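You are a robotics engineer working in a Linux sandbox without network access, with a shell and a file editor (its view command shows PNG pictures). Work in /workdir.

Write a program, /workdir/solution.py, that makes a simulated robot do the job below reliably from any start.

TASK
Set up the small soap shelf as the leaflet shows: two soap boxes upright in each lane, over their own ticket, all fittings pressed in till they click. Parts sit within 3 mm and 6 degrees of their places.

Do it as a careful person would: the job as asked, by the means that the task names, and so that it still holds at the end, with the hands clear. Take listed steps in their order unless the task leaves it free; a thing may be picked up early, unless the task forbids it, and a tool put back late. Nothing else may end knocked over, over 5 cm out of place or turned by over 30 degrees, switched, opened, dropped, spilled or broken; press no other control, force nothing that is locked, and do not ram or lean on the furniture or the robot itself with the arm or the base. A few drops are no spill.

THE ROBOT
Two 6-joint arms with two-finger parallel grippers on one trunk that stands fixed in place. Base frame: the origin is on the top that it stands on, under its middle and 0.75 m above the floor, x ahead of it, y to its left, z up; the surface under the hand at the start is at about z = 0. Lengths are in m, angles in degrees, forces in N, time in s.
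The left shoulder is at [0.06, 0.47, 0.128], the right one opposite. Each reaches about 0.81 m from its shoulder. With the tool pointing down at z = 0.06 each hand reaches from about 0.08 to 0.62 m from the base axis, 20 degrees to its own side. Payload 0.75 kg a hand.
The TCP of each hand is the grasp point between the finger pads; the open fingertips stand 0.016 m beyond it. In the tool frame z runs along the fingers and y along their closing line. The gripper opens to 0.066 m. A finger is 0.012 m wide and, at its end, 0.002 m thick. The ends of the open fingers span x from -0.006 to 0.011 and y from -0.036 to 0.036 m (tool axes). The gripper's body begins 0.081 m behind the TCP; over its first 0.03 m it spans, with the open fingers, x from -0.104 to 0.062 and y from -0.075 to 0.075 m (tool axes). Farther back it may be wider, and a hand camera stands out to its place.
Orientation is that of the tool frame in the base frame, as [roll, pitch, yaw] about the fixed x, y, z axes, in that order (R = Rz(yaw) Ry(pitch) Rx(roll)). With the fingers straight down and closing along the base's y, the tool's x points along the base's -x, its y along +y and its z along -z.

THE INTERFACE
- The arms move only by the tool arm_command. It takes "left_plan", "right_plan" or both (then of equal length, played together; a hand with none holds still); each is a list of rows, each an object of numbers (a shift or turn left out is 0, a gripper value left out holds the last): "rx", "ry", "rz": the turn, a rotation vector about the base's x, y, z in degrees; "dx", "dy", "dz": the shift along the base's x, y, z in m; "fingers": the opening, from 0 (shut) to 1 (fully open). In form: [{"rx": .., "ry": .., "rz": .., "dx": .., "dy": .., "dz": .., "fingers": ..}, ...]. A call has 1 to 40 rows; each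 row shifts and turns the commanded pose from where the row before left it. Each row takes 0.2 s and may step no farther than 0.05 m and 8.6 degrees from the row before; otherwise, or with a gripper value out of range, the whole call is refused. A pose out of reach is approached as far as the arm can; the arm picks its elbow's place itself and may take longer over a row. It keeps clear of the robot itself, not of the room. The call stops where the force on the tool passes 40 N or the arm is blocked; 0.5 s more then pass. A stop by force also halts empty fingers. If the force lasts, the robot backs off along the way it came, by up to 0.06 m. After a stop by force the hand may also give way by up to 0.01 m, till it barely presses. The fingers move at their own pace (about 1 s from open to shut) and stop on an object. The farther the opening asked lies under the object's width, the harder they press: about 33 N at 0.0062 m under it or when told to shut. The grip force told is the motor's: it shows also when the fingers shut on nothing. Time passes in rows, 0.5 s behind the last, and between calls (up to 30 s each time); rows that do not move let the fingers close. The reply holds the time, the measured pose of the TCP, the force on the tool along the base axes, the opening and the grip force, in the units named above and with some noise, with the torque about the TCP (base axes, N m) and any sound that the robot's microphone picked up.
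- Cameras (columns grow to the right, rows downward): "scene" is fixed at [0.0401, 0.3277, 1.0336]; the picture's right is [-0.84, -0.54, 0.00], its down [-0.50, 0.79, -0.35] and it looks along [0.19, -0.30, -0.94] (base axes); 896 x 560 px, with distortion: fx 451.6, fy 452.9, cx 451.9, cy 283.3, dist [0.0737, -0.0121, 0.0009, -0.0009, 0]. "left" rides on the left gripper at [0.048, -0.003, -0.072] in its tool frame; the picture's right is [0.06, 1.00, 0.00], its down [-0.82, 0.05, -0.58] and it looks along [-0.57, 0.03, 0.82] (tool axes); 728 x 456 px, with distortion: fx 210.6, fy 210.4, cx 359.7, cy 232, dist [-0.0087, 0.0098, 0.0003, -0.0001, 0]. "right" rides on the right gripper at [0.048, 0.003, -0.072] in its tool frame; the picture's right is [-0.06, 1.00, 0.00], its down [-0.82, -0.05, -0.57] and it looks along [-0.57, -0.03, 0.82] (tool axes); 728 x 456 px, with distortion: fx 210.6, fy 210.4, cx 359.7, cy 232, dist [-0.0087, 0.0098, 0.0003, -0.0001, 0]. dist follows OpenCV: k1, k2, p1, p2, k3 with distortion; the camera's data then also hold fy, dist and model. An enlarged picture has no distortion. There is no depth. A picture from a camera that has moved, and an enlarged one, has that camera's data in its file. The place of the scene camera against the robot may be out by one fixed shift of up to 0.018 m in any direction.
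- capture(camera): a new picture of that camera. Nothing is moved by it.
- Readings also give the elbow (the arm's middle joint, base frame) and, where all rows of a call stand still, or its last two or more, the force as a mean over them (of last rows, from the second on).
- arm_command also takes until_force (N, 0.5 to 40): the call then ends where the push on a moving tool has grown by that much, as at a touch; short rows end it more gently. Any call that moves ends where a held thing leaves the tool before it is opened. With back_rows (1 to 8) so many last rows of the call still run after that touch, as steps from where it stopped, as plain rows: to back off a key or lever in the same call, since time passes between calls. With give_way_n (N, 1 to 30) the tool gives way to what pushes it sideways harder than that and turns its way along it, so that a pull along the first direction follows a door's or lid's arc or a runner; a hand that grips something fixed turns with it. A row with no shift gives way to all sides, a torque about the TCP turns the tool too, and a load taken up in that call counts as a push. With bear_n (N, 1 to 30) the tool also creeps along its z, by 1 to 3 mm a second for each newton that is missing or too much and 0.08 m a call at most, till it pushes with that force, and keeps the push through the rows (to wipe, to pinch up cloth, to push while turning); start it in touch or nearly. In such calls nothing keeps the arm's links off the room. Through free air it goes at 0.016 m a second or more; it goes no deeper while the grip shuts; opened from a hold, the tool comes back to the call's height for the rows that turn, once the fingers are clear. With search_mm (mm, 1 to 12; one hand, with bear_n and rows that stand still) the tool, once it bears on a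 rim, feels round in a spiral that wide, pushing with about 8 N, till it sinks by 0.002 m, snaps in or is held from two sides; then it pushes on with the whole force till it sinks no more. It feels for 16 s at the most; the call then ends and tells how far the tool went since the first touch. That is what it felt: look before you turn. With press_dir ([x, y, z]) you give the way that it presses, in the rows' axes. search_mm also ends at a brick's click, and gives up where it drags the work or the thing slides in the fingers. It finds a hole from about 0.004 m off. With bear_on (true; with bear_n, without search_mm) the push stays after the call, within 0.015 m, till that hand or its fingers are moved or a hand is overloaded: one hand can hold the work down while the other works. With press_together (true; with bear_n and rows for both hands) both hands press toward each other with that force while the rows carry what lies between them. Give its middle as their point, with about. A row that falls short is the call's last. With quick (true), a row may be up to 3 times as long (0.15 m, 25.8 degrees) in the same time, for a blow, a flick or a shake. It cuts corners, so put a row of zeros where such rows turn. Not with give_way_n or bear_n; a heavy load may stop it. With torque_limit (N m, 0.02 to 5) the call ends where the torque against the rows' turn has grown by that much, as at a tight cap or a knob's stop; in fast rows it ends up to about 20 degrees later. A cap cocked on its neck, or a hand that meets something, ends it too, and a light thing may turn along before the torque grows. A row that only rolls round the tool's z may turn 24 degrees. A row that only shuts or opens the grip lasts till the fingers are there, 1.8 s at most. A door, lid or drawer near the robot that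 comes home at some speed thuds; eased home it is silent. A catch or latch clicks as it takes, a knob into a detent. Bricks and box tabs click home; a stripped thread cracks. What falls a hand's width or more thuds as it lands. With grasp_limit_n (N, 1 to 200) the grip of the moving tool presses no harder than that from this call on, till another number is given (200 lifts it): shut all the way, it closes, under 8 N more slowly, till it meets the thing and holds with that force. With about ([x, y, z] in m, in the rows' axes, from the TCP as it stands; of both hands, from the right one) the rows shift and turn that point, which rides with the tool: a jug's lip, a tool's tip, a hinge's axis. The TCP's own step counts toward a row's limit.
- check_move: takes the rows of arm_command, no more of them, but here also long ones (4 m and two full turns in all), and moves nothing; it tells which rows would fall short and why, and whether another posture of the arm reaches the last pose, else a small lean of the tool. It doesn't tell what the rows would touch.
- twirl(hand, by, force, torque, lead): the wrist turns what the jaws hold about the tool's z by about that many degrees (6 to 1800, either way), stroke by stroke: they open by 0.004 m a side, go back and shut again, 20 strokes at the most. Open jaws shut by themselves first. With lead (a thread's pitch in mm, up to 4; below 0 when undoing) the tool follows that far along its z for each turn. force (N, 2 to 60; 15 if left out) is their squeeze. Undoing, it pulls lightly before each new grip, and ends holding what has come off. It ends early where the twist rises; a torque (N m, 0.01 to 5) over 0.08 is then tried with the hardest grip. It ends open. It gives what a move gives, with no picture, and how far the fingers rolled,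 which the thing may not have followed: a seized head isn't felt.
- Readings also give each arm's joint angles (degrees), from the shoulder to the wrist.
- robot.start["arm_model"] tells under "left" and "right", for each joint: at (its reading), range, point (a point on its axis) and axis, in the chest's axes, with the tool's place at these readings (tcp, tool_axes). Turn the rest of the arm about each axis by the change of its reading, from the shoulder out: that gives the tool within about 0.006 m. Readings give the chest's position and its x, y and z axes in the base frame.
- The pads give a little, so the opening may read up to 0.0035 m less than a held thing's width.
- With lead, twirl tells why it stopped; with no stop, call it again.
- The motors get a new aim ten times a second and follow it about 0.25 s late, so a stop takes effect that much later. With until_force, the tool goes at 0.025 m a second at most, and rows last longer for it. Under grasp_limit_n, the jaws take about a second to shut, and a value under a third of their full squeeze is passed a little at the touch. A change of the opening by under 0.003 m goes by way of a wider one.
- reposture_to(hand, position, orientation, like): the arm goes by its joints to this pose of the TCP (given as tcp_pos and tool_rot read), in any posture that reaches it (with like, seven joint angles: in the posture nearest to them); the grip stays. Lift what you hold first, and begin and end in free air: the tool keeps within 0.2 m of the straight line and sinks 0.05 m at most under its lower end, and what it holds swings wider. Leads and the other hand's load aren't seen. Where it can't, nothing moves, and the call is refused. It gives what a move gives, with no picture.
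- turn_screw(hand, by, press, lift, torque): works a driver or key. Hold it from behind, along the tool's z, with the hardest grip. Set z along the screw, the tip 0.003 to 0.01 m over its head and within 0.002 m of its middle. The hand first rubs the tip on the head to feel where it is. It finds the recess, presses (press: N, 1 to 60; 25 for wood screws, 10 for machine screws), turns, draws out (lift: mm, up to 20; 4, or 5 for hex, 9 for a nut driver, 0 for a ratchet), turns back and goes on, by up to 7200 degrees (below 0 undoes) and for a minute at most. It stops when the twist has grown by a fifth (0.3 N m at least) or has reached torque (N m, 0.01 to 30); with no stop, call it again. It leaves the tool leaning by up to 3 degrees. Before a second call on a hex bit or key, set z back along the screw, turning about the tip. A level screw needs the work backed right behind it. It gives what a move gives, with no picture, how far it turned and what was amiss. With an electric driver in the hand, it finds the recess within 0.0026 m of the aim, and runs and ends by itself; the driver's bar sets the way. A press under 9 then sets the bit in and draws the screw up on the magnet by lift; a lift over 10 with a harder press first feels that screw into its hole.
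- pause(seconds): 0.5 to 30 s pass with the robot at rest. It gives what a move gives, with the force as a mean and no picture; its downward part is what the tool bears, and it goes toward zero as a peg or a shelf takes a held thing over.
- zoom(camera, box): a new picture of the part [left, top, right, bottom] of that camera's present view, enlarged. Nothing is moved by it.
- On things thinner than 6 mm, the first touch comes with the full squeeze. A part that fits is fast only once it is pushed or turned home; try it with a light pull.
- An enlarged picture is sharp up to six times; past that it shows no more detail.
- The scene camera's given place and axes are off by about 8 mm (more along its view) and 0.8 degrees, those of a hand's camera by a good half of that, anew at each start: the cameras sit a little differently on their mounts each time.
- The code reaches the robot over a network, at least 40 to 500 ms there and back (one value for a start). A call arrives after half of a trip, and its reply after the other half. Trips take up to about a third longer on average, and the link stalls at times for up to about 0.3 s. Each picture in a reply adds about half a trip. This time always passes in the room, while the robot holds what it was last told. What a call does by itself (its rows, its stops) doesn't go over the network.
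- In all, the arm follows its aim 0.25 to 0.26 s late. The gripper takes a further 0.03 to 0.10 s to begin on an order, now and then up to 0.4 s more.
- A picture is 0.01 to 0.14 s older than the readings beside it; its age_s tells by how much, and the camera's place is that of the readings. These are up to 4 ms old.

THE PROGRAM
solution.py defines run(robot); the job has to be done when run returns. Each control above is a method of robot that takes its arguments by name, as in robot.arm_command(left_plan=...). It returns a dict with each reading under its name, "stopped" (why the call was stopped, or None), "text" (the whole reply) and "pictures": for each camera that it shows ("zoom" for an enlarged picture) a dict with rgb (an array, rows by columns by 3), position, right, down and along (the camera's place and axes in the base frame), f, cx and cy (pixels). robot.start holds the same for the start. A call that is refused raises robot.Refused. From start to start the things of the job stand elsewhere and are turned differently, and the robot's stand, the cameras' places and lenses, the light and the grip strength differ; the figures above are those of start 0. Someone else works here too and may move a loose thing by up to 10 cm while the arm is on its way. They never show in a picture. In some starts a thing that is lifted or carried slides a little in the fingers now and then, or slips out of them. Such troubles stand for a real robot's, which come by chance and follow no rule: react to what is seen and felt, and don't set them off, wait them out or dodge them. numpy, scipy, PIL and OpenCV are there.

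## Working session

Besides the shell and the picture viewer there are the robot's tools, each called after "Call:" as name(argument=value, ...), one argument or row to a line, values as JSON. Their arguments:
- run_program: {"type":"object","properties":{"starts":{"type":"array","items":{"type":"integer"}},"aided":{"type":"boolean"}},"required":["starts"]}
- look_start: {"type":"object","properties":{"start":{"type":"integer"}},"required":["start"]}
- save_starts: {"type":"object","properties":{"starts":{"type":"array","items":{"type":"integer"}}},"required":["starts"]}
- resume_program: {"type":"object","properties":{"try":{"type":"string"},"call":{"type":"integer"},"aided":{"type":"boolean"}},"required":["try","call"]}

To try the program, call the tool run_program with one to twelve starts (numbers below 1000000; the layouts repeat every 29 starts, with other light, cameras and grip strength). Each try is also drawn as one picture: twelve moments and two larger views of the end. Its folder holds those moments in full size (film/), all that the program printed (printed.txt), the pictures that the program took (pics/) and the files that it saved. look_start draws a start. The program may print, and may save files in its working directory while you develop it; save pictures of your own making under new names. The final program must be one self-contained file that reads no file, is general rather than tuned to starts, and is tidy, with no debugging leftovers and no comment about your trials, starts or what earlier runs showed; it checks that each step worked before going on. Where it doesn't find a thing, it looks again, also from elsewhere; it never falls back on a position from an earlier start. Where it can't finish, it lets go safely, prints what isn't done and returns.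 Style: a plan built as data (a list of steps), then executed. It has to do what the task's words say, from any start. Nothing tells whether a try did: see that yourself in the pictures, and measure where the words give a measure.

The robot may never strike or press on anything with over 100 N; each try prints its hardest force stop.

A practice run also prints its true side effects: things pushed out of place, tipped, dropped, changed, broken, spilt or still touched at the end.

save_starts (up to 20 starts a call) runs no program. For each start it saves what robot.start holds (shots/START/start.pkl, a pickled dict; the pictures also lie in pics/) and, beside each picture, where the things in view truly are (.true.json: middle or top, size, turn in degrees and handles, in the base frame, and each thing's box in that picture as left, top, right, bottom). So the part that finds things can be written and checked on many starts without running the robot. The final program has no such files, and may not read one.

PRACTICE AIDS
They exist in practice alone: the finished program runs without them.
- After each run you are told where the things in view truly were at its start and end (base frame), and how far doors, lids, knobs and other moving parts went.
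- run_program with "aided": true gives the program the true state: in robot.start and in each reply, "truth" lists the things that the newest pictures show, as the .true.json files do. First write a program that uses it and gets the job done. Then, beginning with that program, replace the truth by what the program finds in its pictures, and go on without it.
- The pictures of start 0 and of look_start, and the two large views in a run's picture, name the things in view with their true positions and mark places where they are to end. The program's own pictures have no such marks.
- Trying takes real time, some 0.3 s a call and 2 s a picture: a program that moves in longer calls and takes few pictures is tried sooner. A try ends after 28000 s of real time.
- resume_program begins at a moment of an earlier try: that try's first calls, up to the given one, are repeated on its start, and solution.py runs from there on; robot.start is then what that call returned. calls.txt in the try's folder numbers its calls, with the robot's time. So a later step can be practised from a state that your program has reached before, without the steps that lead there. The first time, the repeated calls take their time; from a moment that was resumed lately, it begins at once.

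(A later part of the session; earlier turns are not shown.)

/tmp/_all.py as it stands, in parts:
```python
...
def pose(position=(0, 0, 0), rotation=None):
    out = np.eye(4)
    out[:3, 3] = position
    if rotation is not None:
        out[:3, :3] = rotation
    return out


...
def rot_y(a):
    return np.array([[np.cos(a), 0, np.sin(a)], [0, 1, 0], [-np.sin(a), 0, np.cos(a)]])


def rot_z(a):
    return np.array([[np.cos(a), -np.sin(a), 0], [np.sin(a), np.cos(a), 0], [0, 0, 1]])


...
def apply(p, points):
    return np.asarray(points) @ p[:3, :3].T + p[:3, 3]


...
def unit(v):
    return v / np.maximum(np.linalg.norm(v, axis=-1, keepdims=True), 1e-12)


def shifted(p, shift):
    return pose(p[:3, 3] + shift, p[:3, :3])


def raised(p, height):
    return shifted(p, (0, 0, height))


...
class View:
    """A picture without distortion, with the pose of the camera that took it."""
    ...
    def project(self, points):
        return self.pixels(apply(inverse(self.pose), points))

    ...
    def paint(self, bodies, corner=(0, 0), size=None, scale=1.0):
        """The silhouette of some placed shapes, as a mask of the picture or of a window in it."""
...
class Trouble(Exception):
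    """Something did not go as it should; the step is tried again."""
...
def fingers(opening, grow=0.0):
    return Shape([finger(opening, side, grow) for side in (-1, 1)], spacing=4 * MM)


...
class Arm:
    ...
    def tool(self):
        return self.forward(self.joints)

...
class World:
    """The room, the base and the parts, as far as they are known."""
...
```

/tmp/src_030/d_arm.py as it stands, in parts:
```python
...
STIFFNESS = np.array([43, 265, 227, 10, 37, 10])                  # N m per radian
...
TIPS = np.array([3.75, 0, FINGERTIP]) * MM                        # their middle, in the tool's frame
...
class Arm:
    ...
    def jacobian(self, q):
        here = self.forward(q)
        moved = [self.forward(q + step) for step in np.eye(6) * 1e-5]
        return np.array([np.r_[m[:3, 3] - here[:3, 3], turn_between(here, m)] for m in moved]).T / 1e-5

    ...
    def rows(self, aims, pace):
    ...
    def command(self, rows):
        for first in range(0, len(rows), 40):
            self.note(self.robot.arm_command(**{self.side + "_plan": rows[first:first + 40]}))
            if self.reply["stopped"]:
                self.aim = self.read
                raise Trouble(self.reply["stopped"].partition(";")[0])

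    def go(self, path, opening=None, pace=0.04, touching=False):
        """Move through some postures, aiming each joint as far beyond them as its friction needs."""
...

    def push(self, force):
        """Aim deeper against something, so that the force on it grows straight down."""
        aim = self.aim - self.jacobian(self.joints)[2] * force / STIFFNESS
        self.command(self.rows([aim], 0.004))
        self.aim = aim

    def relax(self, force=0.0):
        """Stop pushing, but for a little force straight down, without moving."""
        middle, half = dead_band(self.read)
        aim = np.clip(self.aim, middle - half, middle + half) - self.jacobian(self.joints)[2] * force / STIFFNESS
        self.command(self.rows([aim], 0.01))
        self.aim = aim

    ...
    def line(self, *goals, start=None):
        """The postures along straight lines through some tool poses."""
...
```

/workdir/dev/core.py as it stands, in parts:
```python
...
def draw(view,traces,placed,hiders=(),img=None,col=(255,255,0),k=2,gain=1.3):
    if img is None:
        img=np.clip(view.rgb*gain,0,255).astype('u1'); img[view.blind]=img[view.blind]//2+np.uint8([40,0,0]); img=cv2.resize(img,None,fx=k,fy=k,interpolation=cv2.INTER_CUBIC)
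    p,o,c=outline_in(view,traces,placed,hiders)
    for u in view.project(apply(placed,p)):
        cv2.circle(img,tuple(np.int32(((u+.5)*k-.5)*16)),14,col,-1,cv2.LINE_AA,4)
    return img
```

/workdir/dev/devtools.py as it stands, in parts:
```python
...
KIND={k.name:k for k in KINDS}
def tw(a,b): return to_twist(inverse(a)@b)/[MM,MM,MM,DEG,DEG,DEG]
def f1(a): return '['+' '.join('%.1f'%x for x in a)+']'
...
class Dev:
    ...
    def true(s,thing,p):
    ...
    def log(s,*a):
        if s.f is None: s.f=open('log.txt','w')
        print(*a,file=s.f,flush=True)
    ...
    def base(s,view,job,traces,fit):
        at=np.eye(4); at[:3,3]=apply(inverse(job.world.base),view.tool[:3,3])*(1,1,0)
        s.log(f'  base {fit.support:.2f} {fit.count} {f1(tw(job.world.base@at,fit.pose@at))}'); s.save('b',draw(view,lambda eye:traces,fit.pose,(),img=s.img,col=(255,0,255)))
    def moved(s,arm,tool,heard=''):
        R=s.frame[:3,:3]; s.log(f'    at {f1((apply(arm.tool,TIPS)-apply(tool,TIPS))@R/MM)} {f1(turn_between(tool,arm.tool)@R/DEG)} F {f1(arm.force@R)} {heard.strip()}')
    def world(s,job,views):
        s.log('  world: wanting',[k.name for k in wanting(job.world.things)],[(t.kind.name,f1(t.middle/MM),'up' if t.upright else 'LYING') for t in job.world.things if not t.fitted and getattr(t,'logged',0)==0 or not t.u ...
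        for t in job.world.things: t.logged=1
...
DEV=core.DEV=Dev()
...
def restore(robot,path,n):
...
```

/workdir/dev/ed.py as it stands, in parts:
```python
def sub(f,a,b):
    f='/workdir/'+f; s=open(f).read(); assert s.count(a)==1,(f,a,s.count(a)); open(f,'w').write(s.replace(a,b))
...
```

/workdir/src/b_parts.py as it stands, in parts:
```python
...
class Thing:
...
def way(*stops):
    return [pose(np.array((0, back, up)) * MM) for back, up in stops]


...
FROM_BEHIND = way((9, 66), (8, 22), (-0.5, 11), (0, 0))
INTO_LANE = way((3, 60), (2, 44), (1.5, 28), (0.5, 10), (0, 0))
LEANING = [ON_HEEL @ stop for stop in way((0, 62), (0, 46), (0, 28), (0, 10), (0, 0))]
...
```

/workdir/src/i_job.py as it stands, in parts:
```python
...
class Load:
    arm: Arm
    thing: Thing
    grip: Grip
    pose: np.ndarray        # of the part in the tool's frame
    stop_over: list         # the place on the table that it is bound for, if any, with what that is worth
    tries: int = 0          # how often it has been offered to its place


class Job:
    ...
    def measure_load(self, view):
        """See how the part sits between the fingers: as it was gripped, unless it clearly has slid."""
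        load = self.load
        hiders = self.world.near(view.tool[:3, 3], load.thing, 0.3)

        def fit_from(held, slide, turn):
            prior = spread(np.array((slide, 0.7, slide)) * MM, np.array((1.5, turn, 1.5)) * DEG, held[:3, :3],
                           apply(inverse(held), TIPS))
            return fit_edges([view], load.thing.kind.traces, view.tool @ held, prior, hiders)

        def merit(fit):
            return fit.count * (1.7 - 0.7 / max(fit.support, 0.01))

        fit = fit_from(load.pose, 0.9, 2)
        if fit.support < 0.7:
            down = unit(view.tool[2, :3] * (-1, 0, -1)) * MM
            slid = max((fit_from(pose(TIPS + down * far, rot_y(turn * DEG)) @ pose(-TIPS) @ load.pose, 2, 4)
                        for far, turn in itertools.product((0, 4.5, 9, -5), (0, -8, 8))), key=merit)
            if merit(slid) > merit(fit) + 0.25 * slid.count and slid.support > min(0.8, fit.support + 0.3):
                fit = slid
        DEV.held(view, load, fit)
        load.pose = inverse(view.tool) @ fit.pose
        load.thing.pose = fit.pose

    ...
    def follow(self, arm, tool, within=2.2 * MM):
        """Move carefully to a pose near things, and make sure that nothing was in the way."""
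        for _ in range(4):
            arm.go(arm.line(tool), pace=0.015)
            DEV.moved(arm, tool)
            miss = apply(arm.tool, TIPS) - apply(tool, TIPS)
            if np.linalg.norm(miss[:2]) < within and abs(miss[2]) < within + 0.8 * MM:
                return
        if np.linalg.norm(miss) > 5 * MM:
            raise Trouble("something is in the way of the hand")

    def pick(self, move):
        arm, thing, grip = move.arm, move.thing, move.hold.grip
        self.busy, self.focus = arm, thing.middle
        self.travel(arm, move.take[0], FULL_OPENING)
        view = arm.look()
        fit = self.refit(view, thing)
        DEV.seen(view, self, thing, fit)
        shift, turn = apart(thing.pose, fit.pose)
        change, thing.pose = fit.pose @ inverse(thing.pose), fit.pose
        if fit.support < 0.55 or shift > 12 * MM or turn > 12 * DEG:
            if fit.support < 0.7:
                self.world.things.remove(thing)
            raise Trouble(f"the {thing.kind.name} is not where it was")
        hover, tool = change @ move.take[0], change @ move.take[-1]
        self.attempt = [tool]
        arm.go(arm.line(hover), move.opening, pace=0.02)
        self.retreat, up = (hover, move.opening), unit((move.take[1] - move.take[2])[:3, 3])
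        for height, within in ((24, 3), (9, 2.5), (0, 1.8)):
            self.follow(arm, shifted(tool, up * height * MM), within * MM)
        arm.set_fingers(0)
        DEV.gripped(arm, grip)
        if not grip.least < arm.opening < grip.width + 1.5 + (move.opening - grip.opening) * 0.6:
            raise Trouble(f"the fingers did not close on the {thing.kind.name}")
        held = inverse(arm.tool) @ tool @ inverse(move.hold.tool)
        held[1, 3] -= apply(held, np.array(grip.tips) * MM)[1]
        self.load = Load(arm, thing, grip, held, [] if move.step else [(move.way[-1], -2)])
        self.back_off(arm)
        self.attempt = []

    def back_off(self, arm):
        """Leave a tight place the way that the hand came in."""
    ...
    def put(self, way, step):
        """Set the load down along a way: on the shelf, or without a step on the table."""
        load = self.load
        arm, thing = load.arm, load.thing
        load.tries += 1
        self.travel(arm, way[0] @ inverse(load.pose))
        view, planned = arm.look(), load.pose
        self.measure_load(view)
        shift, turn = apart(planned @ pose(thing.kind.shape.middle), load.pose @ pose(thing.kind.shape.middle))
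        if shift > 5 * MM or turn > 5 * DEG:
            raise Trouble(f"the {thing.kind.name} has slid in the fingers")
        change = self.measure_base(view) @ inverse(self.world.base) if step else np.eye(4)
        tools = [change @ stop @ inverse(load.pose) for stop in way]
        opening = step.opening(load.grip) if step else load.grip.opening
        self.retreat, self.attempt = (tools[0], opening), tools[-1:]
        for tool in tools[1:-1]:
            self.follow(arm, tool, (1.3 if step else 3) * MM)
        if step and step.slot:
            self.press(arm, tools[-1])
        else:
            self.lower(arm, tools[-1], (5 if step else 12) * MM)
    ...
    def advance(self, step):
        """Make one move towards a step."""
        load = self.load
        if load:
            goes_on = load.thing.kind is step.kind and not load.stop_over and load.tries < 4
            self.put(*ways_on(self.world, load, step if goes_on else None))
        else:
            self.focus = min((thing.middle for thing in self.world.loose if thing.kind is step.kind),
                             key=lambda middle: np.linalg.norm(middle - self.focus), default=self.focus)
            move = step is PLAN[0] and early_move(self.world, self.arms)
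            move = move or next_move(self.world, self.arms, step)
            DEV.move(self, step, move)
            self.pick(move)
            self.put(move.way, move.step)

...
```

```bash
cd /workdir; grep -n -A60 '^#9 ' runs/030_start12/log.txt | cut -c1-200 | head -90
```

```text
113:#9 call 216 t=426 the lavender box at -84, -18.6 mm on the base left final from [172.2 -39.9 25.9] tips (0, 0, 30) slant 0/0
114-  seen 0.69 144 [1.7 2.3 -0.1 0.4 0.1 0.6] | true-mine [-1.9 -1.0 0.2] yaw -0.8 tilt 0 vs 0.4
115-    at [-0.1 0.5 2.2] [-0.1 0.1 0.0] F [1.5 0.6 2.4] 
116-    at [-1.0 0.8 -1.1] [0.0 0.1 0.2] F [2.2 0.4 1.9] 
117-    at [-0.1 0.7 -0.2] [0.2 0.1 0.1] F [2.3 0.9 2.5] 
118-  gripped 29.3 of 30 F 33.3
119-  held 0.90 152 [0.5 0.2 -1.4 -0.5 -0.5 -0.5] open 29.3 | true-mine [-0.7 -2.1 -0.7] yaw 0.3 tilt 0 vs 0.6
120-  base 0.79 566 [-0.5 -0.1 0.0 0.0 0.0 0.0]
121-    at [0.8 -1.2 0.2] [-0.1 -0.2 0.2] F [0.4 1.2 1.8] 
122-    at [-1.2 -0.5 -0.0] [-0.2 0.2 -0.1] F [-5.7 -5.0 -2.9] 
123-    at [1.0 0.6 -0.1] [0.1 0.2 -0.2] F [-2.0 -2.4 -0.2] 
124-    at [0.2 2.3 7.7] [0.4 -0.4 0.2] F [-1.1 0.2 10.8] 
125-    at [-1.3 2.3 4.6] [0.4 -0.4 0.2] F [-4.4 0.8 13.2] 
126-    at [-3.2 2.4 -0.2] [0.2 0.3 0.1] F [-10.0 1.3 10.9] 
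127-    at [-2.7 2.6 -0.6] [0.1 0.4 0.2] F [-11.5 -3.1 8.7] 
128-    at [-2.9 4.0 5.9] [1.0 -0.2 0.1] F [-8.5 2.3 18.3] 
129-    at [-2.6 3.8 5.5] [1.0 -0.3 0.1] F [-9.7 1.5 19.6] 
130-    at [-2.3 3.5 5.0] [1.0 -0.3 0.1] F [-11.5 1.6 22.2] 
131-    at [-1.9 3.3 4.6] [0.6 0.0 0.2] F [-17.5 -2.0 21.8] 
132-  TROUBLE at call 237: something is in the way of the hand; open 29.3 tips [348.3 174.0 65.3]
133-    >> call 239 arm_command  : pop
134-  held 0.55 53 [-6.5 0.0 3.2 0.7 13.9 -1.4] open 29.3 | true-mine [-4.6 0.7 -0.8] yaw 1.9 tilt 36 vs 14.2
135-  TROUBLE at call 241: the lavender box has slid in the fingers; open 29.3 tips [341.8 170.1 105.0]
136-  held 0.83 78 [-9.7 -0.4 -0.4 -1.2 15.9 1.1] open 29.3 | true-mine [-2.1 0.7 0.9] yaw -0.1 tilt 22 vs 16.1
137-  TROUBLE at call 244: the lavender box has slid in the fingers; open 29.3 tips [344.8 169.7 106.3]
138-  held 0.84 79 [-0.9 -0.1 -0.3 0.4 1.4 1.1] open 29.3 | true-mine [-1.5 -2.0 1.1] yaw -1.1 tilt 7 vs 1.7
139-  base 0.61 390 [-1.1 -0.5 -0.3 -0.0 0.1 -0.1]
140-    at [-0.1 -0.6 0.9] [0.0 -0.3 0.1] F [1.4 1.1 1.7] 
141-    at [-0.7 -0.5 5.3] [0.2 0.1 -0.3] F [0.0 -0.2 8.5] 
142-    at [-1.7 0.3 2.8] [0.0 0.4 -0.1] F [-3.0 -3.0 9.2] 
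143-    at [-1.8 0.4 2.2] [-0.1 0.1 0.2] F [-3.3 -2.6 10.7] 
144-    at [-2.1 0.5 0.8] [-0.0 0.2 0.2] F [-4.5 -2.6 10.3] 
145-    at [-2.1 3.9 5.6] [0.7 0.1 0.2] F [-4.6 0.9 22.8] 
146-    at [-1.8 4.1 5.3] [0.9 0.0 0.3] F [-4.9 1.3 22.7] 
147-    at [-1.6 4.5 5.2] [1.0 0.0 0.2] F [-4.2 4.2 26.6] 
148-    at [-1.3 4.4 4.8] [1.0 -0.2 0.1] F [-4.9 3.5 28.2] 
149-  TROUBLE at call 256: something is in the way of the hand; open 29.3 tips [348.9 175.8 65.1]
150-  held 0.28 27 [-1.1 0.0 0.4 0.0 -0.3 -0.3] open 29.3 | true-mine [-3.0 -1.3 3.1] yaw 0.1 tilt 34 vs 0.9
151-    at [1.5 -0.5 -3.2] [-0.0 -0.3 -0.3] F [2.4 0.8 0.9] 
152-    at [1.5 -0.2 5.5] [0.0 -0.4 0.1] F [4.9 -0.0 21.1] 
153-    at [2.2 0.5 4.5] [0.3 -0.9 0.3] F [7.4 0.8 27.8] 
154-    at [2.7 0.9 3.8] [0.5 -1.0 0.2] F [7.9 3.1 29.2] 
155-    at [-1.2 0.3 -5.4] [-0.1 0.5 -0.3] F [6.2 2.8 23.7] 
156-    at [-1.3 0.1 -5.4] [-0.1 0.4 -0.2] F [5.0 3.1 26.0] 
157-    at [-1.4 0.1 -5.4] [-0.1 0.4 -0.2] F [2.7 1.5 25.4] 
158-    at [-2.0 0.4 -10.0] [-0.3 0.8 -0.5] F [1.3 1.1 1.8] released
159-#10 call 269 t=505 the lavender box at -84, -18.6 mm on the base left final from [180.0 260.0 25.9] tips (0, 0, 30) slant 0/0
160-  seen 0.90 189 [0.2 -0.6 -0.2 -0.2 -0.2 -0.1] | true-mine [-0.3 -1.1 0.3] yaw -0.2 tilt 0 vs 0.3
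161-    at [-0.7 -2.1 -1.2] [-0.1 0.2 -0.4] F [0.3 1.2 2.8] 
162-    at [1.5 -0.0 -0.1] [-0.1 0.1 -0.1] F [1.1 -0.2 1.8] 
163-    at [-0.4 0.8 -0.4] [-0.0 0.2 0.0] F [1.9 -0.4 1.6] 
164-  gripped 29.3 of 30 F 33.3
165-  held 0.96 162 [0.1 0.3 -0.3 -0.1 0.1 -0.2] open 29.3 | true-mine [-1.7 1.2 0.4] yaw -0.2 tilt 1 vs 0.5
166-  base 0.75 377 [0.3 -0.2 0.0 0.0 0.0 0.1]
167-    at [-0.6 0.8 -0.6] [-0.0 0.4 0.3] F [1.8 1.8 2.2] 
168-    at [0.3 0.4 -0.1] [0.0 -0.2 -0.1] F [0.8 1.1 0.5] 
169-    at [0.3 0.1 1.2] [0.0 -0.2 0.2] F [1.9 1.4 1.6] 
170-    at [-0.0 -0.6 -0.0] [0.2 0.3 -0.3] F [-0.0 1.4 6.3] 
171-    at [-0.0 -0.5 -0.1] [0.2 0.3 -0.3] F [-2.9 -0.1 10.7] 
172-    at [-0.0 -0.5 -0.1] [0.2 0.2 -0.3] F [-1.7 -0.8 7.5] 
173-    at [-0.2 -0.3 -0.2] [0.4 0.4 -0.3] F [1.4 2.1 0.4] released
```

```bash
cd /workdir/dev; grep -l "held\*\|held{" t*.py; cat $(grep -l "held\*" t*.py | tail -1); ls ../runs/030_start12/held*; ls ../runs/*/held*.pkl | wc -l
```

```text
t18.py
t19.py
t25.py
t27.py
t46.py
from w import *
ims=[]
for f in sorted(glob.glob('../runs/01[789]_*/held*.pkl')):
    d=pickle.load(open(f,'rb'))
    if d['kind']!='flag': continue
    v=View.__new__(View); v.rgb=cv2.imdecode(d['rgb'],1).astype('f4'); v.focal,v.centre=d['focal'],d['centre']; v.size=np.array(v.rgb.shape[1::-1]); v.empty=np.unpackbits(d['empty'])[:v.size.prod()].reshape(v.size[::-1])>0; v.maps,v.masks={},{}; v.pose=d['cam']
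    v.blind=v.empty|(v.paint([(fingers(round(d['opening']),1.5),d['tool'])])>0)
    im=draw(v,FLAG.traces,d['tool']@d['pose'],k=3,col=(255,0,0)); c=v.project(apply(d['tool']@d['pose'],(0,0,.03)))
    im=cv2.getRectSubPix(im,(330,520),tuple(map(float,c*3))); cv2.putText(im,f[8:],(2,14),0,.45,(255,255,255)); ims.append(im)
ims=[ims[i] for i in (0,1,5,6,8,11,14,15)]
cv2.imwrite('m.png',np.vstack([np.hstack(ims[:4]),np.hstack(ims[4:8])])[:,:,::-1])
../runs/030_start12/held109.pkl
../runs/030_start12/held126.pkl
../runs/030_start12/held145.pkl
../runs/030_start12/held174.pkl
../runs/030_start12/held192.pkl
../runs/030_start12/held209.pkl
../runs/030_start12/held226.pkl
../runs/030_start12/held241.pkl
../runs/030_start12/held244.pkl
../runs/030_start12/held247.pkl
../runs/030_start12/held260.pkl
../runs/030_start12/held279.pkl
../runs/030_start12/held300.pkl
../runs/030_start12/held320.pkl
../runs/030_start12/held340.pkl
../runs/030_start12/held358.pkl
../runs/030_start12/held379.pkl
../runs/030_start12/held397.pkl
../runs/030_start12/held409.pkl
../runs/030_start12/held412.pkl
../runs/030_start12/held435.pkl
../runs/030_start12/held458.pkl
../runs/030_start12/held474.pkl
../runs/030_start12/held493.pkl
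../runs/030_start12/held513.pkl
../runs/030_start12/held520.pkl
../runs/030_start12/held527.pkl
../runs/030_start12/held536.pkl
../runs/030_start12/held544.pkl
../runs/030_start12/held561.pkl
../runs/030_start12/held571.pkl
../runs/030_start12/held574.pkl
../runs/030_start12/held577.pkl
../runs/030_start12/held584.pkl
../runs/030_start12/held601.pkl
../runs/030_start12/held619.pkl
../runs/030_start12/held627.pkl
../runs/030_start12/held636.pkl
../runs/030_start12/held92.pkl
438
```

```bash
cd /workdir/dev; cat > e1.py <<'EOF'
from ed import *
sub('src/i_job.py','''            if np.linalg.norm(miss[:2]) < within and abs(miss[2]) < within + 0.8 * MM:
                return
        if np.linalg.norm(miss) > 5 * MM:
            raise Trouble("something is in the way of the hand")
''','''            if np.linalg.norm(miss[:2]) < within and abs(miss[2]) < within + 0.8 * MM:
                return
            if miss[2] > 3.5 * MM and arm.force[2] > 7:
                raise Trouble("the hand has met something on its way down")
        if np.linalg.norm(miss) > 5 * MM:
            raise Trouble("something is in the way of the hand")
''')
sub('src/b_parts.py','INTO_LANE = way((3, 60), (2, 44), (1.5, 28), (0.5, 10), (0, 0))','INTO_LANE = way((5, 60), (5, 44), (5, 30), (4.5, 15), (0.4, 8), (0, 0))')
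sub('src/i_job.py','''        fit = fit_from(load.pose, 0.9, 2)
        if fit.support < 0.7:
            down = unit(view.tool[2, :3] * (-1, 0, -1)) * MM
            slid = max((fit_from(pose(TIPS + down * far, rot_y(turn * DEG)) @ pose(-TIPS) @ load.pose, 2, 4)
                        for far, turn in itertools.product((0, 4.5, 9, -5), (0, -8, 8))), key=merit)
            if merit(slid) > merit(fit) + 0.25 * slid.count and slid.support > min(0.8, fit.support + 0.3):
                fit = slid
''','''        fit, down = fit_from(load.pose, 0.9, 2), unit(view.tool[2, :3] * (-1, 0, -1)) * MM
        for turns in ((0, -8, 8), (-17, 17, -27, 27, -38, 38)):
            if fit.support < 0.7:
                slid = max((fit_from(pose(TIPS + down * far, rot_y(turn * DEG)) @ pose(-TIPS) @ load.pose, 2, 4)
                            for far, turn in itertools.product((0, 4.5, 9, -5), turns)), key=merit)
                if merit(slid) > merit(fit) + 0.25 * slid.count and slid.support > min(0.8, fit.support + 0.3):
                    fit = slid
''')
EOF
python3 e1.py
cat > t56.py <<'EOF'
from w import *
import sys,types
def heldview(d):
    v=View.__new__(View); v.rgb=cv2.imdecode(d['rgb'],1).astype('f4'); v.focal,v.centre=d['focal'],d['centre']; v.size=np.array(v.rgb.shape[1::-1]); v.empty=np.unpackbits(d['empty'])[:v.size.prod()].reshape(v.size[::-1])>0; v.maps,v.masks={},{}; v.pose=d['cam']; v.tool=d['tool']
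    v.blind=v.empty|(v.paint([(fingers(round(d['opening']),1.5),d['tool'])])>0); return v
def remeasure(f):
    d=pickle.load(open(f,'rb')); v=heldview(d); run=os.path.dirname(f); n=int(f.split('held')[-1][:-4])
    st=max(k for k in (int(s.split('state')[-1][:-4]) for s in glob.glob(run+'/state*.pkl')) if k<=n)
    S=pickle.load(open(f'{run}/state{st}.pkl','rb')); W=World(); W.base=S['base']; W.things=[Thing(KIND[k],p,ft) for k,p,ft in S['things'] if ft]
    job=Job.__new__(Job); job.world=W; job.load=Load(None,Thing(KIND[d['kind']],np.eye(4)),None,d['pose'],[]); out={}
    DEV.held=lambda view,load,fit: out.update(fit=fit)
    job.measure_load(v); DEV.truth=d['truth']; DEV.job=job; DEV.tbase=None
    return d,v,job.load,out['fit']
if __name__=='__main__':
    for f in sys.argv[1:]:
        d,v,load,fit=remeasure(f); t=tw(v.tool@d['pose'],fit.pose)
        if fit.support<.7 or abs(t[4])>4: print(f[8:],d['kind'],f'{fit.support:.2f}',fit.count,f1(t),DEV.true(load.thing,fit.pose),flush=True)
EOF
python3 t56.py ../runs/030_*/held*.pkl ../runs/01[789]_*/held*.pkl
```

```text
030_start10/held483.pkl flag 0.59 53 [-0.8 -0.1 -0.1 0.5 0.5 -0.2]  | no truth
030_start11/held109.pkl divider 0.69 95 [-0.1 -0.2 -0.0 0.2 -0.0 0.1]  | true-mine [-0.7 0.3 0.3] yaw -0.1 tilt 0 vs 0.1
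030_start12/held241.pkl lavender box 1.00 92 [-18.6 -0.2 6.5 -0.0 35.0 0.0]  | true-mine [-1.5 0.6 0.1] yaw -0.1 tilt 36 vs 35.2
030_start12/held244.pkl lavender box 0.82 79 [-10.1 -0.4 -0.6 -0.7 16.5 1.7]  | true-mine [-2.1 0.9 1.2] yaw -0.9 tilt 22 vs 16.7
030_start12/held260.pkl lavender box 0.98 139 [-17.6 0.3 7.5 -0.1 33.3 -0.5]  | true-mine [-0.9 -1.5 -0.3] yaw -0.2 tilt 34 vs 33.3
030_start13/held364.pkl olive box 0.59 76 [-0.6 -0.3 -0.4 -1.1 -0.3 2.0]  | true-mine [0.1 -3.1 2.6] yaw 0.1 tilt 22 vs 13.6
030_start13/held605.pkl flag 0.62 59 [0.1 0.5 0.0 1.0 -0.2 -0.1]  | no truth
030_start13/held612.pkl flag 0.64 61 [-0.4 -0.1 -0.2 0.3 0.4 -0.1]  | no truth
017_start0/held207.pkl front fence 0.57 41 [-0.2 -0.3 0.0 0.5 0.4 0.4]  | true-mine [1.9 0.8 0.7] yaw 0.4 tilt 0 vs 0.5
017_start0/held231.pkl front fence 0.65 47 [0.4 0.1 -0.0 -0.7 -1.7 -0.4]  | true-mine [-1.5 -0.6 -0.7] yaw 0.4 tilt 1 vs 2.2
017_start0/held253.pkl front fence 0.68 47 [-0.5 0.0 -0.5 0.1 -0.3 0.3]  | far
017_start4/held236.pkl front fence 0.65 52 [-1.1 0.1 0.3 0.6 0.3 0.1]  | true-mine [1.2 0.1 0.8] yaw 0.0 tilt 6 vs 5.5
017_start4/held635.pkl flag 0.65 56 [0.8 1.1 0.5 0.3 -0.7 -0.2]  | no truth
018_start3/held502.pkl orange ticket 0.61 51 [-0.3 -0.0 -0.5 -0.6 0.2 -0.1]  | far
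018_start3/held508.pkl orange ticket 0.68 62 [-0.3 -0.5 0.0 -1.1 0.2 0.3]  | far
018_start5/held226.pkl front fence 0.88 49 [-5.6 -0.5 -2.1 -0.2 27.2 0.2]  | true-mine [-6.5 2.2 7.5] yaw -1.2 tilt 2 vs 23.8
018_start5/held229.pkl front fence 0.66 47 [-0.0 -0.1 0.1 -0.1 0.1 -0.0]  | true-mine [-2.2 1.3 1.3] yaw -0.3 tilt 6 vs 0.6
018_start7/held213.pkl front fence 0.69 53 [-1.0 0.5 0.1 0.5 0.8 0.4]  | far
019_start17/held200.pkl front fence 0.45 34 [0.2 0.0 0.1 -0.4 -0.4 0.1]  | true-mine [1.8 0.7 1.6] yaw 0.3 tilt 0 vs 0.5
019_start17/held218.pkl front fence 0.82 58 [-2.9 -0.2 -3.0 0.5 4.0 -0.4]  | true-mine [0.4 -0.2 3.8] yaw 0.7 tilt 1 vs 3.9
019_start17/held697.pkl flag 0.76 66 [-9.0 -0.0 1.6 -0.3 12.2 -0.0]  | no truth
019_start8/held185.pkl divider 0.56 68 [0.4 0.8 0.2 -0.6 -0.8 0.1]  | true-mine [0.4 0.1 0.6] yaw -0.3 tilt 0 vs 1.2
019_start9/held125.pkl divider 0.68 95 [0.2 0.1 -0.4 -0.5 -0.0 0.3]  | true-mine [-0.4 -0.3 -2.3] yaw 0.4 tilt 0 vs 0.3
019_start9/held545.pkl flag 0.66 70 [0.4 -0.3 0.1 -1.0 -0.3 -0.3]  | no truth
```

```bash
cd /workdir/dev; grep -n -B8 -A22 'held 0.59' ../runs/030_start13/log.txt | cut -c1-170 | head -60; cat > t57.py <<'EOF'
from t56 import *
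ims=[]
for f in sys.argv[1:]:
    d,v,load,fit=remeasure('../runs/'+f+'.pkl'); im=draw(v,load.thing.kind.traces,fit.pose,k=2,col=(255,0,0)); c=v.project(apply(fit.pose,load.thing.kind.shape.middle))
    im=cv2.getRectSubPix(im,(640,480),tuple(map(float,c*2))); cv2.putText(im,f,(2,14),0,.45,(255,255,255)); ims.append(im)
cv2.imwrite('m.png',np.hstack(ims)[:,:,::-1])
EOF
python3 t57.py 030_start13/held364 030_start12/held244
```

```text
(no output)
```

View /workdir/dev/m.png

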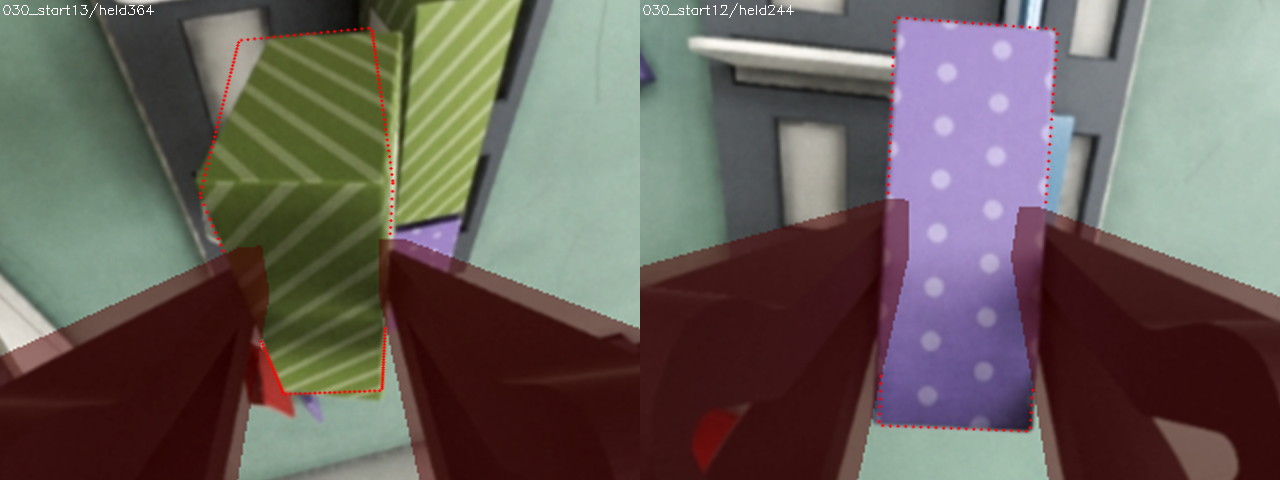

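```bash
cd /workdir/dev; grep -n -B8 -A32 'tilt 22' ../runs/030_start13/log.txt | cut -c1-170 | head -70
```

```text
229-    at [0.8 -0.1 0.1] [0.8 -0.2 -0.1] F [2.9 3.2 0.3] released
230-  check 0.81 | true-mine [0.3 2.0 0.0] yaw 0.0 tilt 0 vs 0.0
231-#13 call 353 t=614 the olive box at 0, 13.5 mm on the base right final from [408.4 -452.5 25.9] tips (0, 0, 38) slant 20/23
232-  seen 0.96 201 [1.4 -0.2 -0.2 -0.2 -0.3 0.0] | true-mine [3.3 0.6 0.2] yaw -0.7 tilt 0 vs 0.4
233-    at [1.5 0.5 -0.5] [0.1 0.1 0.0] F [-0.9 0.4 2.0] 
234-    at [0.8 -0.1 1.1] [0.1 0.3 -0.2] F [0.3 0.3 2.5] 
235-    at [-1.4 -0.3 -0.5] [-0.2 -0.3 0.1] F [-1.1 0.2 2.0] 
236-  gripped 32.2 of 30 F 33.5
237:  held 0.57 74 [-0.6 -0.2 -0.4 -1.0 -0.4 2.0] open 31.3 | true-mine [0.1 -3.1 2.6] yaw 0.2 tilt 22 vs 13.5
238-  base 0.83 239 [-0.6 -0.1 -1.3 0.0 0.2 -0.0]
239-    at [0.8 -0.3 -0.8] [-0.3 -0.3 0.2] F [-7.9 8.4 -0.4] 
240-    at [1.3 0.4 -1.0] [0.3 0.1 0.1] F [-7.6 7.9 0.2] 
241-    at [0.0 -0.4 -0.0] [0.1 0.3 0.1] F [-0.1 0.0 -3.5] 
242-    at [1.2 0.8 0.5] [0.3 0.2 -0.0] F [-6.7 7.1 -0.8] 
243-    at [0.1 0.1 0.6] [0.5 0.3 -0.0] F [-5.4 5.4 -0.3] 
244-    at [0.0 1.3 1.6] [0.8 0.4 -0.1] F [-5.6 5.8 0.2] 
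245-    at [-0.1 1.1 1.4] [0.8 0.5 0.2] F [-7.3 5.9 3.0] 
246-    at [0.3 1.2 1.4] [0.9 0.4 0.3] F [-0.7 0.3 -1.4] 
247-    at [-0.3 0.6 1.9] [0.8 0.5 0.3] F [2.5 -2.0 -1.5] released
248-  check 0.71 | true-mine [-1.8 -2.5 0.0] yaw 0.0 tilt 0 vs 0.0
249-#14 call 376 t=689 the orange box at 84, 13.5 mm on the base right final from [147.9 -117.8 25.9] tips (0, 0, 38) slant 5/13
250-  seen 1.00 203 [-1.5 0.8 -0.1 0.1 0.0 -0.1] | true-mine [-0.2 2.5 0.2] yaw -0.6 tilt 0 vs 0.1
251-    at [0.2 0.1 1.7] [-0.0 0.1 -0.2] F [-0.8 1.0 2.9] 
252-    at [0.5 -0.0 -0.5] [-0.0 0.1 -0.0] F [0.3 -0.4 2.4] 
253-    at [-0.0 1.5 -0.1] [0.2 -0.3 0.1] F [0.1 0.6 2.8] 
254-  gripped 29.3 of 30 F 33.0
255-  held 0.95 111 [-0.9 -0.0 0.0 -0.1 0.3 0.1] open 29.3 | true-mine [0.5 0.1 1.1] yaw -0.3 tilt 12 vs 12.0
256-  base 0.78 397 [0.2 -0.3 -0.6 -0.0 -0.0 0.0]
257-    at [-2.1 -2.0 -0.8] [-0.0 -0.4 0.2] F [-7.1 8.2 0.2] 
258-    at [0.3 1.2 -0.1] [-0.0 0.2 -0.2] F [-4.5 4.2 -1.7] 
259-    at [-0.7 0.5 0.2] [0.1 -0.1 0.0] F [-6.4 7.6 0.1] 
260-    at [-0.9 -1.5 1.6] [-0.2 0.1 0.0] F [-7.3 6.2 -0.6] 
261-    at [0.7 1.0 1.3] [0.2 -0.0 -0.0] F [-3.8 3.8 -1.8] 
262-    at [0.0 1.5 0.7] [0.5 0.2 -0.2] F [-5.1 5.8 -0.7] 
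263-    at [0.1 1.3 0.0] [0.6 0.3 0.1] F [-5.7 6.2 2.4] 
264-    at [0.1 1.2 0.1] [0.6 0.3 0.2] F [-4.8 4.8 1.9] 
265-    at [-0.3 2.1 1.4] [0.8 0.5 0.2] F [2.1 -4.4 -1.8] released
266-  check 0.84 | true-mine [-0.7 2.0 0.0] yaw 0.0 tilt 0 vs 0.0
267-#15 call 398 t=658 the back stop at -84, 44.4 mm on the base left final from [440.4 236.7 28.0] tips (0, 7.5, 29) slant 0/0
268-  seen 0.90 192 [0.1 -0.7 -0.3 -0.3 0.1 -0.9] | true-mine [0.9 2.0 0.3] yaw -0.3 tilt 0 vs 0.3
269-    at [-0.1 1.3 -0.7] [0.1 -0.1 -0.1] F [0.7 1.2 2.6] 
```

```bash
cd /workdir; grep -h gripped runs/01[789]_*/log.txt runs/03*/log.txt | awk '{print $4, $2}' | sort -n -k1,1 -k2,2 | uniq -c | awk '{printf "%s/%s x%s; ", $3,$2,$1}'; echo; grep -A1 -B7 -E 'gripped (3[01]\.|5[4-9]\.|29\.[7-9])' runs/01[789]_*/log.txt runs/03*/log.txt | grep -v '   at' | cut -c1-210
```

```text
1.7/3 x25; 1.8/3 x54; 1.9/3 x25; 2.0/3 x22; 2.3/3 x5; 2.4/3 x2; 2.5/3 x1; 12.8/3 x2; 2.6/4 x3; 2.7/4 x7; 2.8/4 x11; 2.9/4 x25; 3.0/4 x7; 4.7/6 x1; 4.8/6 x4; 4.9/6 x4; 5.0/6 x2; 5.2/6 x1; 15.1/16 x3; 29.0/30 x11; 29.1/30 x4; 29.2/30 x51; 29.3/30 x49; 29.4/30 x2; 32.2/30 x1; 32.3/30 x1; 32.6/30 x1; 32.8/30 x1; 33.0/30 x4; 37.8/30 x1; 52.6/54 x4; 52.7/54 x6; 52.8/54 x23; 52.9/54 x15; 53.3/54 x1; 
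```

```bash
cd /workdir; grep -A3 -B9 -E 'gripped (3[2-9]\.|12\.8)' runs/01[789]_*/log.txt runs/03*/log.txt | grep -v '   at' | cut -c6-200
```

```text
018_start7/log.txt-  check 0.85 | true-mine [-0.4 6.4 0.0] yaw 0.0 tilt 0 vs 0.0
018_start7/log.txt-#13 call 307 t=570 the olive box at 0, 13.5 mm on the base right final from [504.5 -408.2 25.9] tips (0, 0, 38) slant 5/13
018_start7/log.txt-  seen 0.79 166 [-0.8 -0.7 -0.3 -0.1 -0.0 -0.6] | true-mine [-0.8 -1.1 0.3] yaw -0.2 tilt 0 vs 0.1
018_start7/log.txt:  gripped 33.0 of 30 F 33.3
018_start7/log.txt-  TROUBLE at call 314: the fingers did not close on the olive box; open 33.0 tips [502.8 -409.6 36.2]
018_start7/log.txt-  world: wanting [] []
018_start7/log.txt-#14 call 325 t=610 the olive box at 0, 13.5 mm on the base right final from [503.7 -408.7 25.7] tips (0, 0, 38) slant 5/13
018_start7/log.txt-  seen 0.74 156 [0.2 0.2 -0.3 -0.0 0.1 -0.6] | true-mine [-1.0 -1.3 0.6] yaw 0.4 tilt 0 vs 0.2
018_start7/log.txt:  gripped 32.6 of 30 F 33.0
018_start7/log.txt-  TROUBLE at call 332: the fingers did not close on the olive box; open 32.6 tips [502.3 -409.3 34.6]
018_start7/log.txt-  world: wanting [] []
018_start7/log.txt-#15 call 343 t=660 the olive box at 0, 13.5 mm on the base right final from [503.9 -408.5 25.4] tips (0, 0, 38) slant 5/13
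018_start7/log.txt-  seen 0.79 165 [0.1 -0.4 -0.0 0.1 0.1 -0.8] | true-mine [-1.1 -0.8 0.7] yaw 0.3 tilt 0 vs 0.2
018_start7/log.txt:  gripped 32.8 of 30 F 33.1
018_start7/log.txt-  TROUBLE at call 350: the fingers did not close on the olive box; open 32.8 tips [503.2 -410.2 36.2]
018_start7/log.txt-  world: wanting [] []
018_start7/log.txt-#16 call 361 t=708 the olive box at 0, 13.5 mm on the base right final from [504.0 -409.0 25.3] tips (0, 0, 38) slant 5/13
018_start7/log.txt-  seen 0.76 159 [-0.0 -0.3 0.1 0.1 -0.1 -0.9] | true-mine [-1.1 -0.5 0.6] yaw 0.1 tilt 0 vs 0.2
018_start7/log.txt:  gripped 33.0 of 30 F 33.2
018_start7/log.txt-  TROUBLE at call 368: the fingers did not close on the olive box; open 33.0 tips [503.5 -410.2 37.2]
018_start7/log.txt-  world: wanting [] []
018_start7/log.txt-#17 call 379 t=758 the olive box at 0, 13.5 mm on the base right final from [503.9 -409.3 25.4] tips (0, 0, 38) slant 5/13
018_start7/log.txt-  seen 0.73 154 [0.3 0.4 -0.1 -0.1 -0.2 -0.1] | true-mine [-1.2 -1.0 0.8] yaw 0.2 tilt 0 vs 0.0
018_start7/log.txt:  gripped 32.3 of 30 F 33.1
018_start7/log.txt-  TROUBLE at call 386: the fingers did not close on the olive box; open 32.3 tips [504.2 -410.0 37.2]
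018_start7/log.txt-  world: wanting [] []
018_start7/log.txt-#18 call 397 t=808 the olive box at 0, 13.5 mm on the base right final from [504.1 -408.9 25.2] tips (0, 0, 38) slant 5/13
018_start7/log.txt-  seen 0.76 160 [0.7 0.3 0.1 -0.0 0.1 -0.8] | true-mine [-1.0 -1.2 0.7] yaw -0.0 tilt 0 vs 0.1
018_start7/log.txt:  gripped 33.0 of 30 F 33.0
018_start7/log.txt-  TROUBLE at call 404: the fingers did not close on the olive box; open 33.0 tips [505.2 -409.0 37.4]
018_start7/log.txt-  world: wanting [] []
018_start7/log.txt-#19 call 415 t=859 the olive box at 0, 13.5 mm on the base right final from [504.9 -408.6 25.3] tips (0, 0, 38) slant 5/13
018_start7/log.txt-  seen 0.77 161 [0.1 1.7 -0.0 0.0 -0.1 -0.4] | true-mine [-1.2 -1.9 0.7] yaw 0.4 tilt 0 vs 0.1
018_start7/log.txt:  gripped 33.0 of 30 F 33.6
018_start7/log.txt-  TROUBLE at call 422: the fingers did not close on the olive box; open 33.0 tips [505.1 -408.3 35.7]
018_start7/log.txt-  world: wanting [] []
018_start7/log.txt-#20 call 433 t=910 the olive box at 0, 13.5 mm on the base right final from [505.2 -407.0 25.3] tips (-12, 0, 38) slant 30/32

019_start17/log.txt-  gripped 29.2 of 30 F 30.1
019_start17/log.txt-    >> call 372 arm_command stopped in row 2 (right hand): the held thing left the tool; the commanded pose is now the 
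019_start17/log.txt-  TROUBLE at call 372: stopped in row 2 (right hand): the held thing left the tool; open 0.0 tips [321.2 -159.9 87.8]
019_start17/log.txt-  world: wanting [] [('lavender box', '[325.4 -186.9 25.9]', 'up')]
019_start17/log.txt-#15 call 382 t=719 the lavender box at -84, 13.5 mm on the base right RELAY to [180.0 -20.0 0.0] from [325.4 -186.9 25.9] tips (-12, 0, 38) slant 15/15
019_start17/log.txt-  seen 0.69 97 [-0.3 -1.3 0.4 0.0 -0.1 -0.0] | true-mine [-0.1 9.7 3.7] yaw 0.3 tilt 32 vs 0.1
019_start17/log.txt:  gripped 37.8 of 30 F 27.6
019_start17/log.txt-  TROUBLE at call 390: the fingers did not close on the lavender box; open 37.8 tips [312.7 -188.8 38.7]
019_start17/log.txt-  world: wanting [] [('lavender box', '[318.5 -165.7 25.9]', 'up')]
019_start17/log.txt-#16 call 401 t=792 the lavender box at -84, 13.5 mm on the base right RELAY to [180.0 -20.0 0.0] from [318.5 -165.7 25.9] tips (0, 0, 38) slant 0/0

030_start11/log.txt-#8 call 206 t=420 the front fence at 84, -36 mm on the base left final from [666.7 500.3 13.5] tips (0, 0, 11) slant 20/20
030_start11/log.txt-  seen 0.92 109 [0.5 0.6 -0.1 -0.2 -0.1 -0.8] | true-mine [-1.2 -0.7 0.6] yaw 0.1 tilt 0 vs 0.2
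030_start11/log.txt:  gripped 12.8 of 3 F 32.0
030_start11/log.txt-  TROUBLE at call 214: the fingers did not close on the front fence; open 12.8 tips [665.2 500.1 7.8]
030_start11/log.txt-  world: wanting [] []
030_start11/log.txt-#9 call 225 t=458 the front fence at 84, -36 mm on the base left final from [666.4 501.0 13.4] tips (0, 0, 11) slant 20/20
030_start11/log.txt-  seen 0.94 137 [-0.4 0.4 -0.0 -0.2 0.1 -0.1] | true-mine [-0.0 -0.6 0.6] yaw 0.2 tilt 0 vs 0.4
030_start11/log.txt:  gripped 12.8 of 3 F 31.6
030_start11/log.txt-  TROUBLE at call 232: the fingers did not close on the front fence; open 12.8 tips [663.5 502.1 6.6]
030_start11/log.txt-  world: wanting [] []
030_start11/log.txt-#10 call 243 t=495 the front fence at 84, -36 mm on the base left final from [665.8 501.0 13.4] tips (-12, 0, 11) slant 5/5

030_start13/log.txt-  check 0.81 | true-mine [0.3 2.0 0.0] yaw 0.0 tilt 0 vs 0.0
030_start13/log.txt-#13 call 353 t=614 the olive box at 0, 13.5 mm on the base right final from [408.4 -452.5 25.9] tips (0, 0, 38) slant 20/23
030_start13/log.txt-  seen 0.96 201 [1.4 -0.2 -0.2 -0.2 -0.3 0.0] | true-mine [3.3 0.6 0.2] yaw -0.7 tilt 0 vs 0.4
030_start13/log.txt:  gripped 32.2 of 30 F 33.5
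030_start13/log.txt-  held 0.57 74 [-0.6 -0.2 -0.4 -1.0 -0.4 2.0] open 31.3 | true-mine [0.1 -3.1 2.6] yaw 0.2 tilt 22 vs 13.5
030_start13/log.txt-  base 0.83 239 [-0.6 -0.1 -1.3 0.0 0.2 -0.0]
```

```bash
cd /workdir/dev; cat > e2.py <<'EOF'
from ed import *
sub('src/i_job.py','''        for turns in ((0, -8, 8), (-17, 17, -27, 27, -38, 38)):
            if fit.support < 0.7:
                slid = max((fit_from(pose(TIPS + down * far, rot_y(turn * DEG)) @ pose(-TIPS) @ load.pose, 2, 4)
                            for far, turn in itertools.product((0, 4.5, 9, -5), turns)), key=merit)
                if merit(slid) > merit(fit) + 0.25 * slid.count and slid.support > min(0.8, fit.support + 0.3):
                    fit = slid
''','''        for turns, needed in (((0, -8, 8), min(0.8, fit.support + 0.3)), ((-17, 17, -27, 27, -38, 38), 0.94)):
            if fit.support < 0.7:
                slid = max((fit_from(pose(TIPS + down * far, rot_y(turn * DEG)) @ pose(-TIPS) @ load.pose, 2, 4)
                            for far, turn in itertools.product((0, 4.5, 9, -5), turns)), key=merit)
                if merit(slid) > merit(fit) + 0.25 * slid.count and slid.support > needed:
                    fit = slid
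''')
sub('src/i_job.py','''    tries: int = 0          # how often it has been offered to its place
''','''    chances: int = 4        # how often it may still be offered to its place before it is gripped anew
''')
sub('src/i_job.py','''        load.tries += 1
''','''        load.chances -= 1
''')
sub('src/i_job.py','''        if shift > 5 * MM or turn > 5 * DEG:
            raise Trouble(f"the {thing.kind.name} has slid in the fingers")
''','''        if shift > 5 * MM or turn > 5 * DEG:
            load.chances *= turn < 12 * DEG
            raise Trouble(f"the {thing.kind.name} has slid in the fingers")
''')
sub('src/i_job.py','''        self.back_off(arm)
        self.attempt = []

    def back_off''','''        if arm.opening > grip.width + 1:
            raise_askew
        self.back_off(arm)
        self.attempt = []

    def back_off''')
sub('src/i_job.py','''            raise_askew
''','''            self.load.chances = 0
            raise Trouble(f"the {thing.kind.name} sits askew between the fingers")
''')
sub('src/i_job.py','''not load.stop_over and load.tries < 4''','''not load.stop_over and load.chances > 0''')
sub('src/d_arm.py','''    def push(self, force):
        """Aim deeper against something, so that the force on it grows straight down."""
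        aim = self.aim - self.jacobian(self.joints)[2] * force / STIFFNESS
        self.command(self.rows([aim], 0.004))
        self.aim = aim
''','''    def leaning(self, force):
        """The change of aim that adds a force on what the hand touches."""
        return np.dot(force, self.jacobian(self.joints)[:3]) / STIFFNESS

    def push(self, force):
        """Aim deeper against something, so that the force on it grows straight down."""
        aim = self.aim + self.leaning((0, 0, -force))
        self.command(self.rows([aim], 0.004))
        self.aim = aim

    def wiggle(self, force):
        """Lean to all sides in turn, which works a part down a chamfer that it is stuck on."""
        aims = [self.aim + self.leaning((x, y, 0)) for x, y in arc((0, 0), force, 0, 315, 8)]
        self.command(self.rows(aims + [self.aim], 0.015))
''')
sub('src/d_arm.py','''middle + half) - self.jacobian(self.joints)[2] * force / STIFFNESS''','''middle + half) + self.leaning((0, 0, -force))''')
EOF
python3 e2.py
cat > ../solution.py <<'EOF'
import sys; sys.path.insert(0,'/workdir/dev')
from devtools import *
def run(robot):
    job=restore(robot,'/workdir/runs/030_start13/state146.pkl',146)
    real=Job.press
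    def press(self,arm,tool):
        R=self.world.base[:3,:3]
        for off,yaw in [((0,0),0),((2,0),0),((-2,0),0),((0,2.2),0),((0,-2.2),0),((0,0),1.8),((0,0),-1.8),((3.5,0),0),((-1.5,-1.5),1)]:
            t=shifted(tool,R@np.r_[off,0]*MM); t[:3,:3]=rot_z(yaw*DEG)@t[:3,:3]
            DEV.log('TRIAL',off,yaw)
            self.follow(arm,raised(t,11*MM),.8*MM)
            arm.go(arm.line(raised(t,1*MM)),pace=.008,touching=True); DEV.moved(arm,tool,'down')
            for k in range(3):
                miss=apply(arm.tool,TIPS)-apply(tool,TIPS)
                if miss[2]<4*MM: break
                if arm.force[2]<8: arm.push(3); DEV.moved(arm,tool,'push'); continue
                arm.wiggle(2+k); DEV.moved(arm,tool,'wiggle')
            arm.relax(); arm.go(arm.line(raised(tool,20*MM)),pace=.008); DEV.moved(arm,tool,'up')
        real(self,arm,tool)
    Job.press=press
    job.advance(next(s for s in PLAN if s not in job.done))
EOF
```

```text
(no output)
```

Call:
resume_program(
  try="030_start13",
  call=146,
  aided=true,
)

```text
start 13: the program crashed; ended at 407 s after 74 calls; force stops 0; side effects: lane divider is still touched; picture: runs/031_start13/film.png
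truly, at the start (base frame, m): slotted shelf base middle [0.364, 0.001, 0.011], turned -89.0 degrees; lavender soap box middle [0.291, -0.265, 0.026], turned 30.0 degrees; lavender soap box middle [0.455, -0.311, 0.026], turned 62.0 degrees; olive soap box middle [0.616, -0.308, 0.026], turned 85.0 degrees; olive soap box middle [0.405, -0.454, 0.026], turned 174.0 degrees; orange soap box middle [0.146, -0.117, 0.026], turned 5.0 degrees; orange soap box middle [0.44, -0.22, 0.026], turned -4.0 degrees; lane divider middle [0.339, 0.232, 0.023], turned -112.0 degrees; lane divider middle [0.27, 0.38, 0.023], turned -157.0 degrees; lane divider middle [0.176, 0.19, 0.023], turned -27.0 degrees; lane divider middle [0.369, 0.43, 0.023], turned 54.0 degrees; front fence middle [0.619, 0.415, 0.014], turned 61.0 degrees; back stop middle [0.441, 0.235, 0.028], turned -67.0 degrees; lavender price ticket middle [0.407, 0.314, 0.016], turned 98.0 degrees; front fence middle [0.517, 0.331, 0.014], turned 8.0 degrees; back stop middle [0.653, 0.273, 0.028], turned -69.0 degrees
truly, at the end (base frame, m): slotted shelf base middle [0.364, 0.001, 0.011], turned -90.0 degrees; lavender soap box middle [0.291, -0.265, 0.026], turned 30.0 degrees; lavender soap box middle [0.455, -0.311, 0.026], turned 62.0 degrees; olive soap box middle [0.616, -0.308, 0.026], turned 85.0 degrees; olive soap box middle [0.405, -0.454, 0.026], turned 174.0 degrees; orange soap box middle [0.146, -0.117, 0.026], turned 5.0 degrees; orange soap box middle [0.44, -0.22, 0.026], turned -4.0 degrees; lane divider middle [0.377, 0.128, 0.037], turned -90.0 degrees; lane divider middle [0.378, -0.04, 0.037], turned 90.0 degrees; lane divider middle [0.38, -0.125, 0.04], turned -90.0 degrees;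 lane divider middle [0.377, 0.044, 0.037], turned 91.0 degrees; front fence middle [0.619, 0.415, 0.014], turned 61.0 degrees; back stop middle [0.441, 0.235, 0.028], turned -67.0 degrees; lavender price ticket middle [0.407, 0.314, 0.016], turned 98.0 degrees; front fence middle [0.517, 0.331, 0.014], turned 8.0 degrees; back stop middle [0.653, 0.273, 0.028], turned -69.0 degrees
Traceback (most recent call last):
  File "solution.py", line 21, in run
    job.advance(next(s for s in PLAN if s not in job.done))
    ~~~~~~~~~~~^^^^^^^^^^^^^^^^^^^^^^^^^^^^^^^^^^^^^^^^^^^^
  File "/tmp/_all.py", line 2080, in advance
    self.put(move.way, move.step)
    ~~~~~~~~^^^^^^^^^^^^^^^^^^^^^
  File "/tmp/_all.py", line 1988, in put
    self.press(arm, tools[-1])
    ~~~~~~~~~~^^^^^^^^^^^^^^^^
  File "solution.py", line 19, in press
    real(self,arm,tool)
    ~~~~^^^^^^^^^^^^^^^
  File "/tmp/_all.py", line 2031, in press
    raise Trouble(f"the {name} does not click")
core.Trouble: the divider does not click
```

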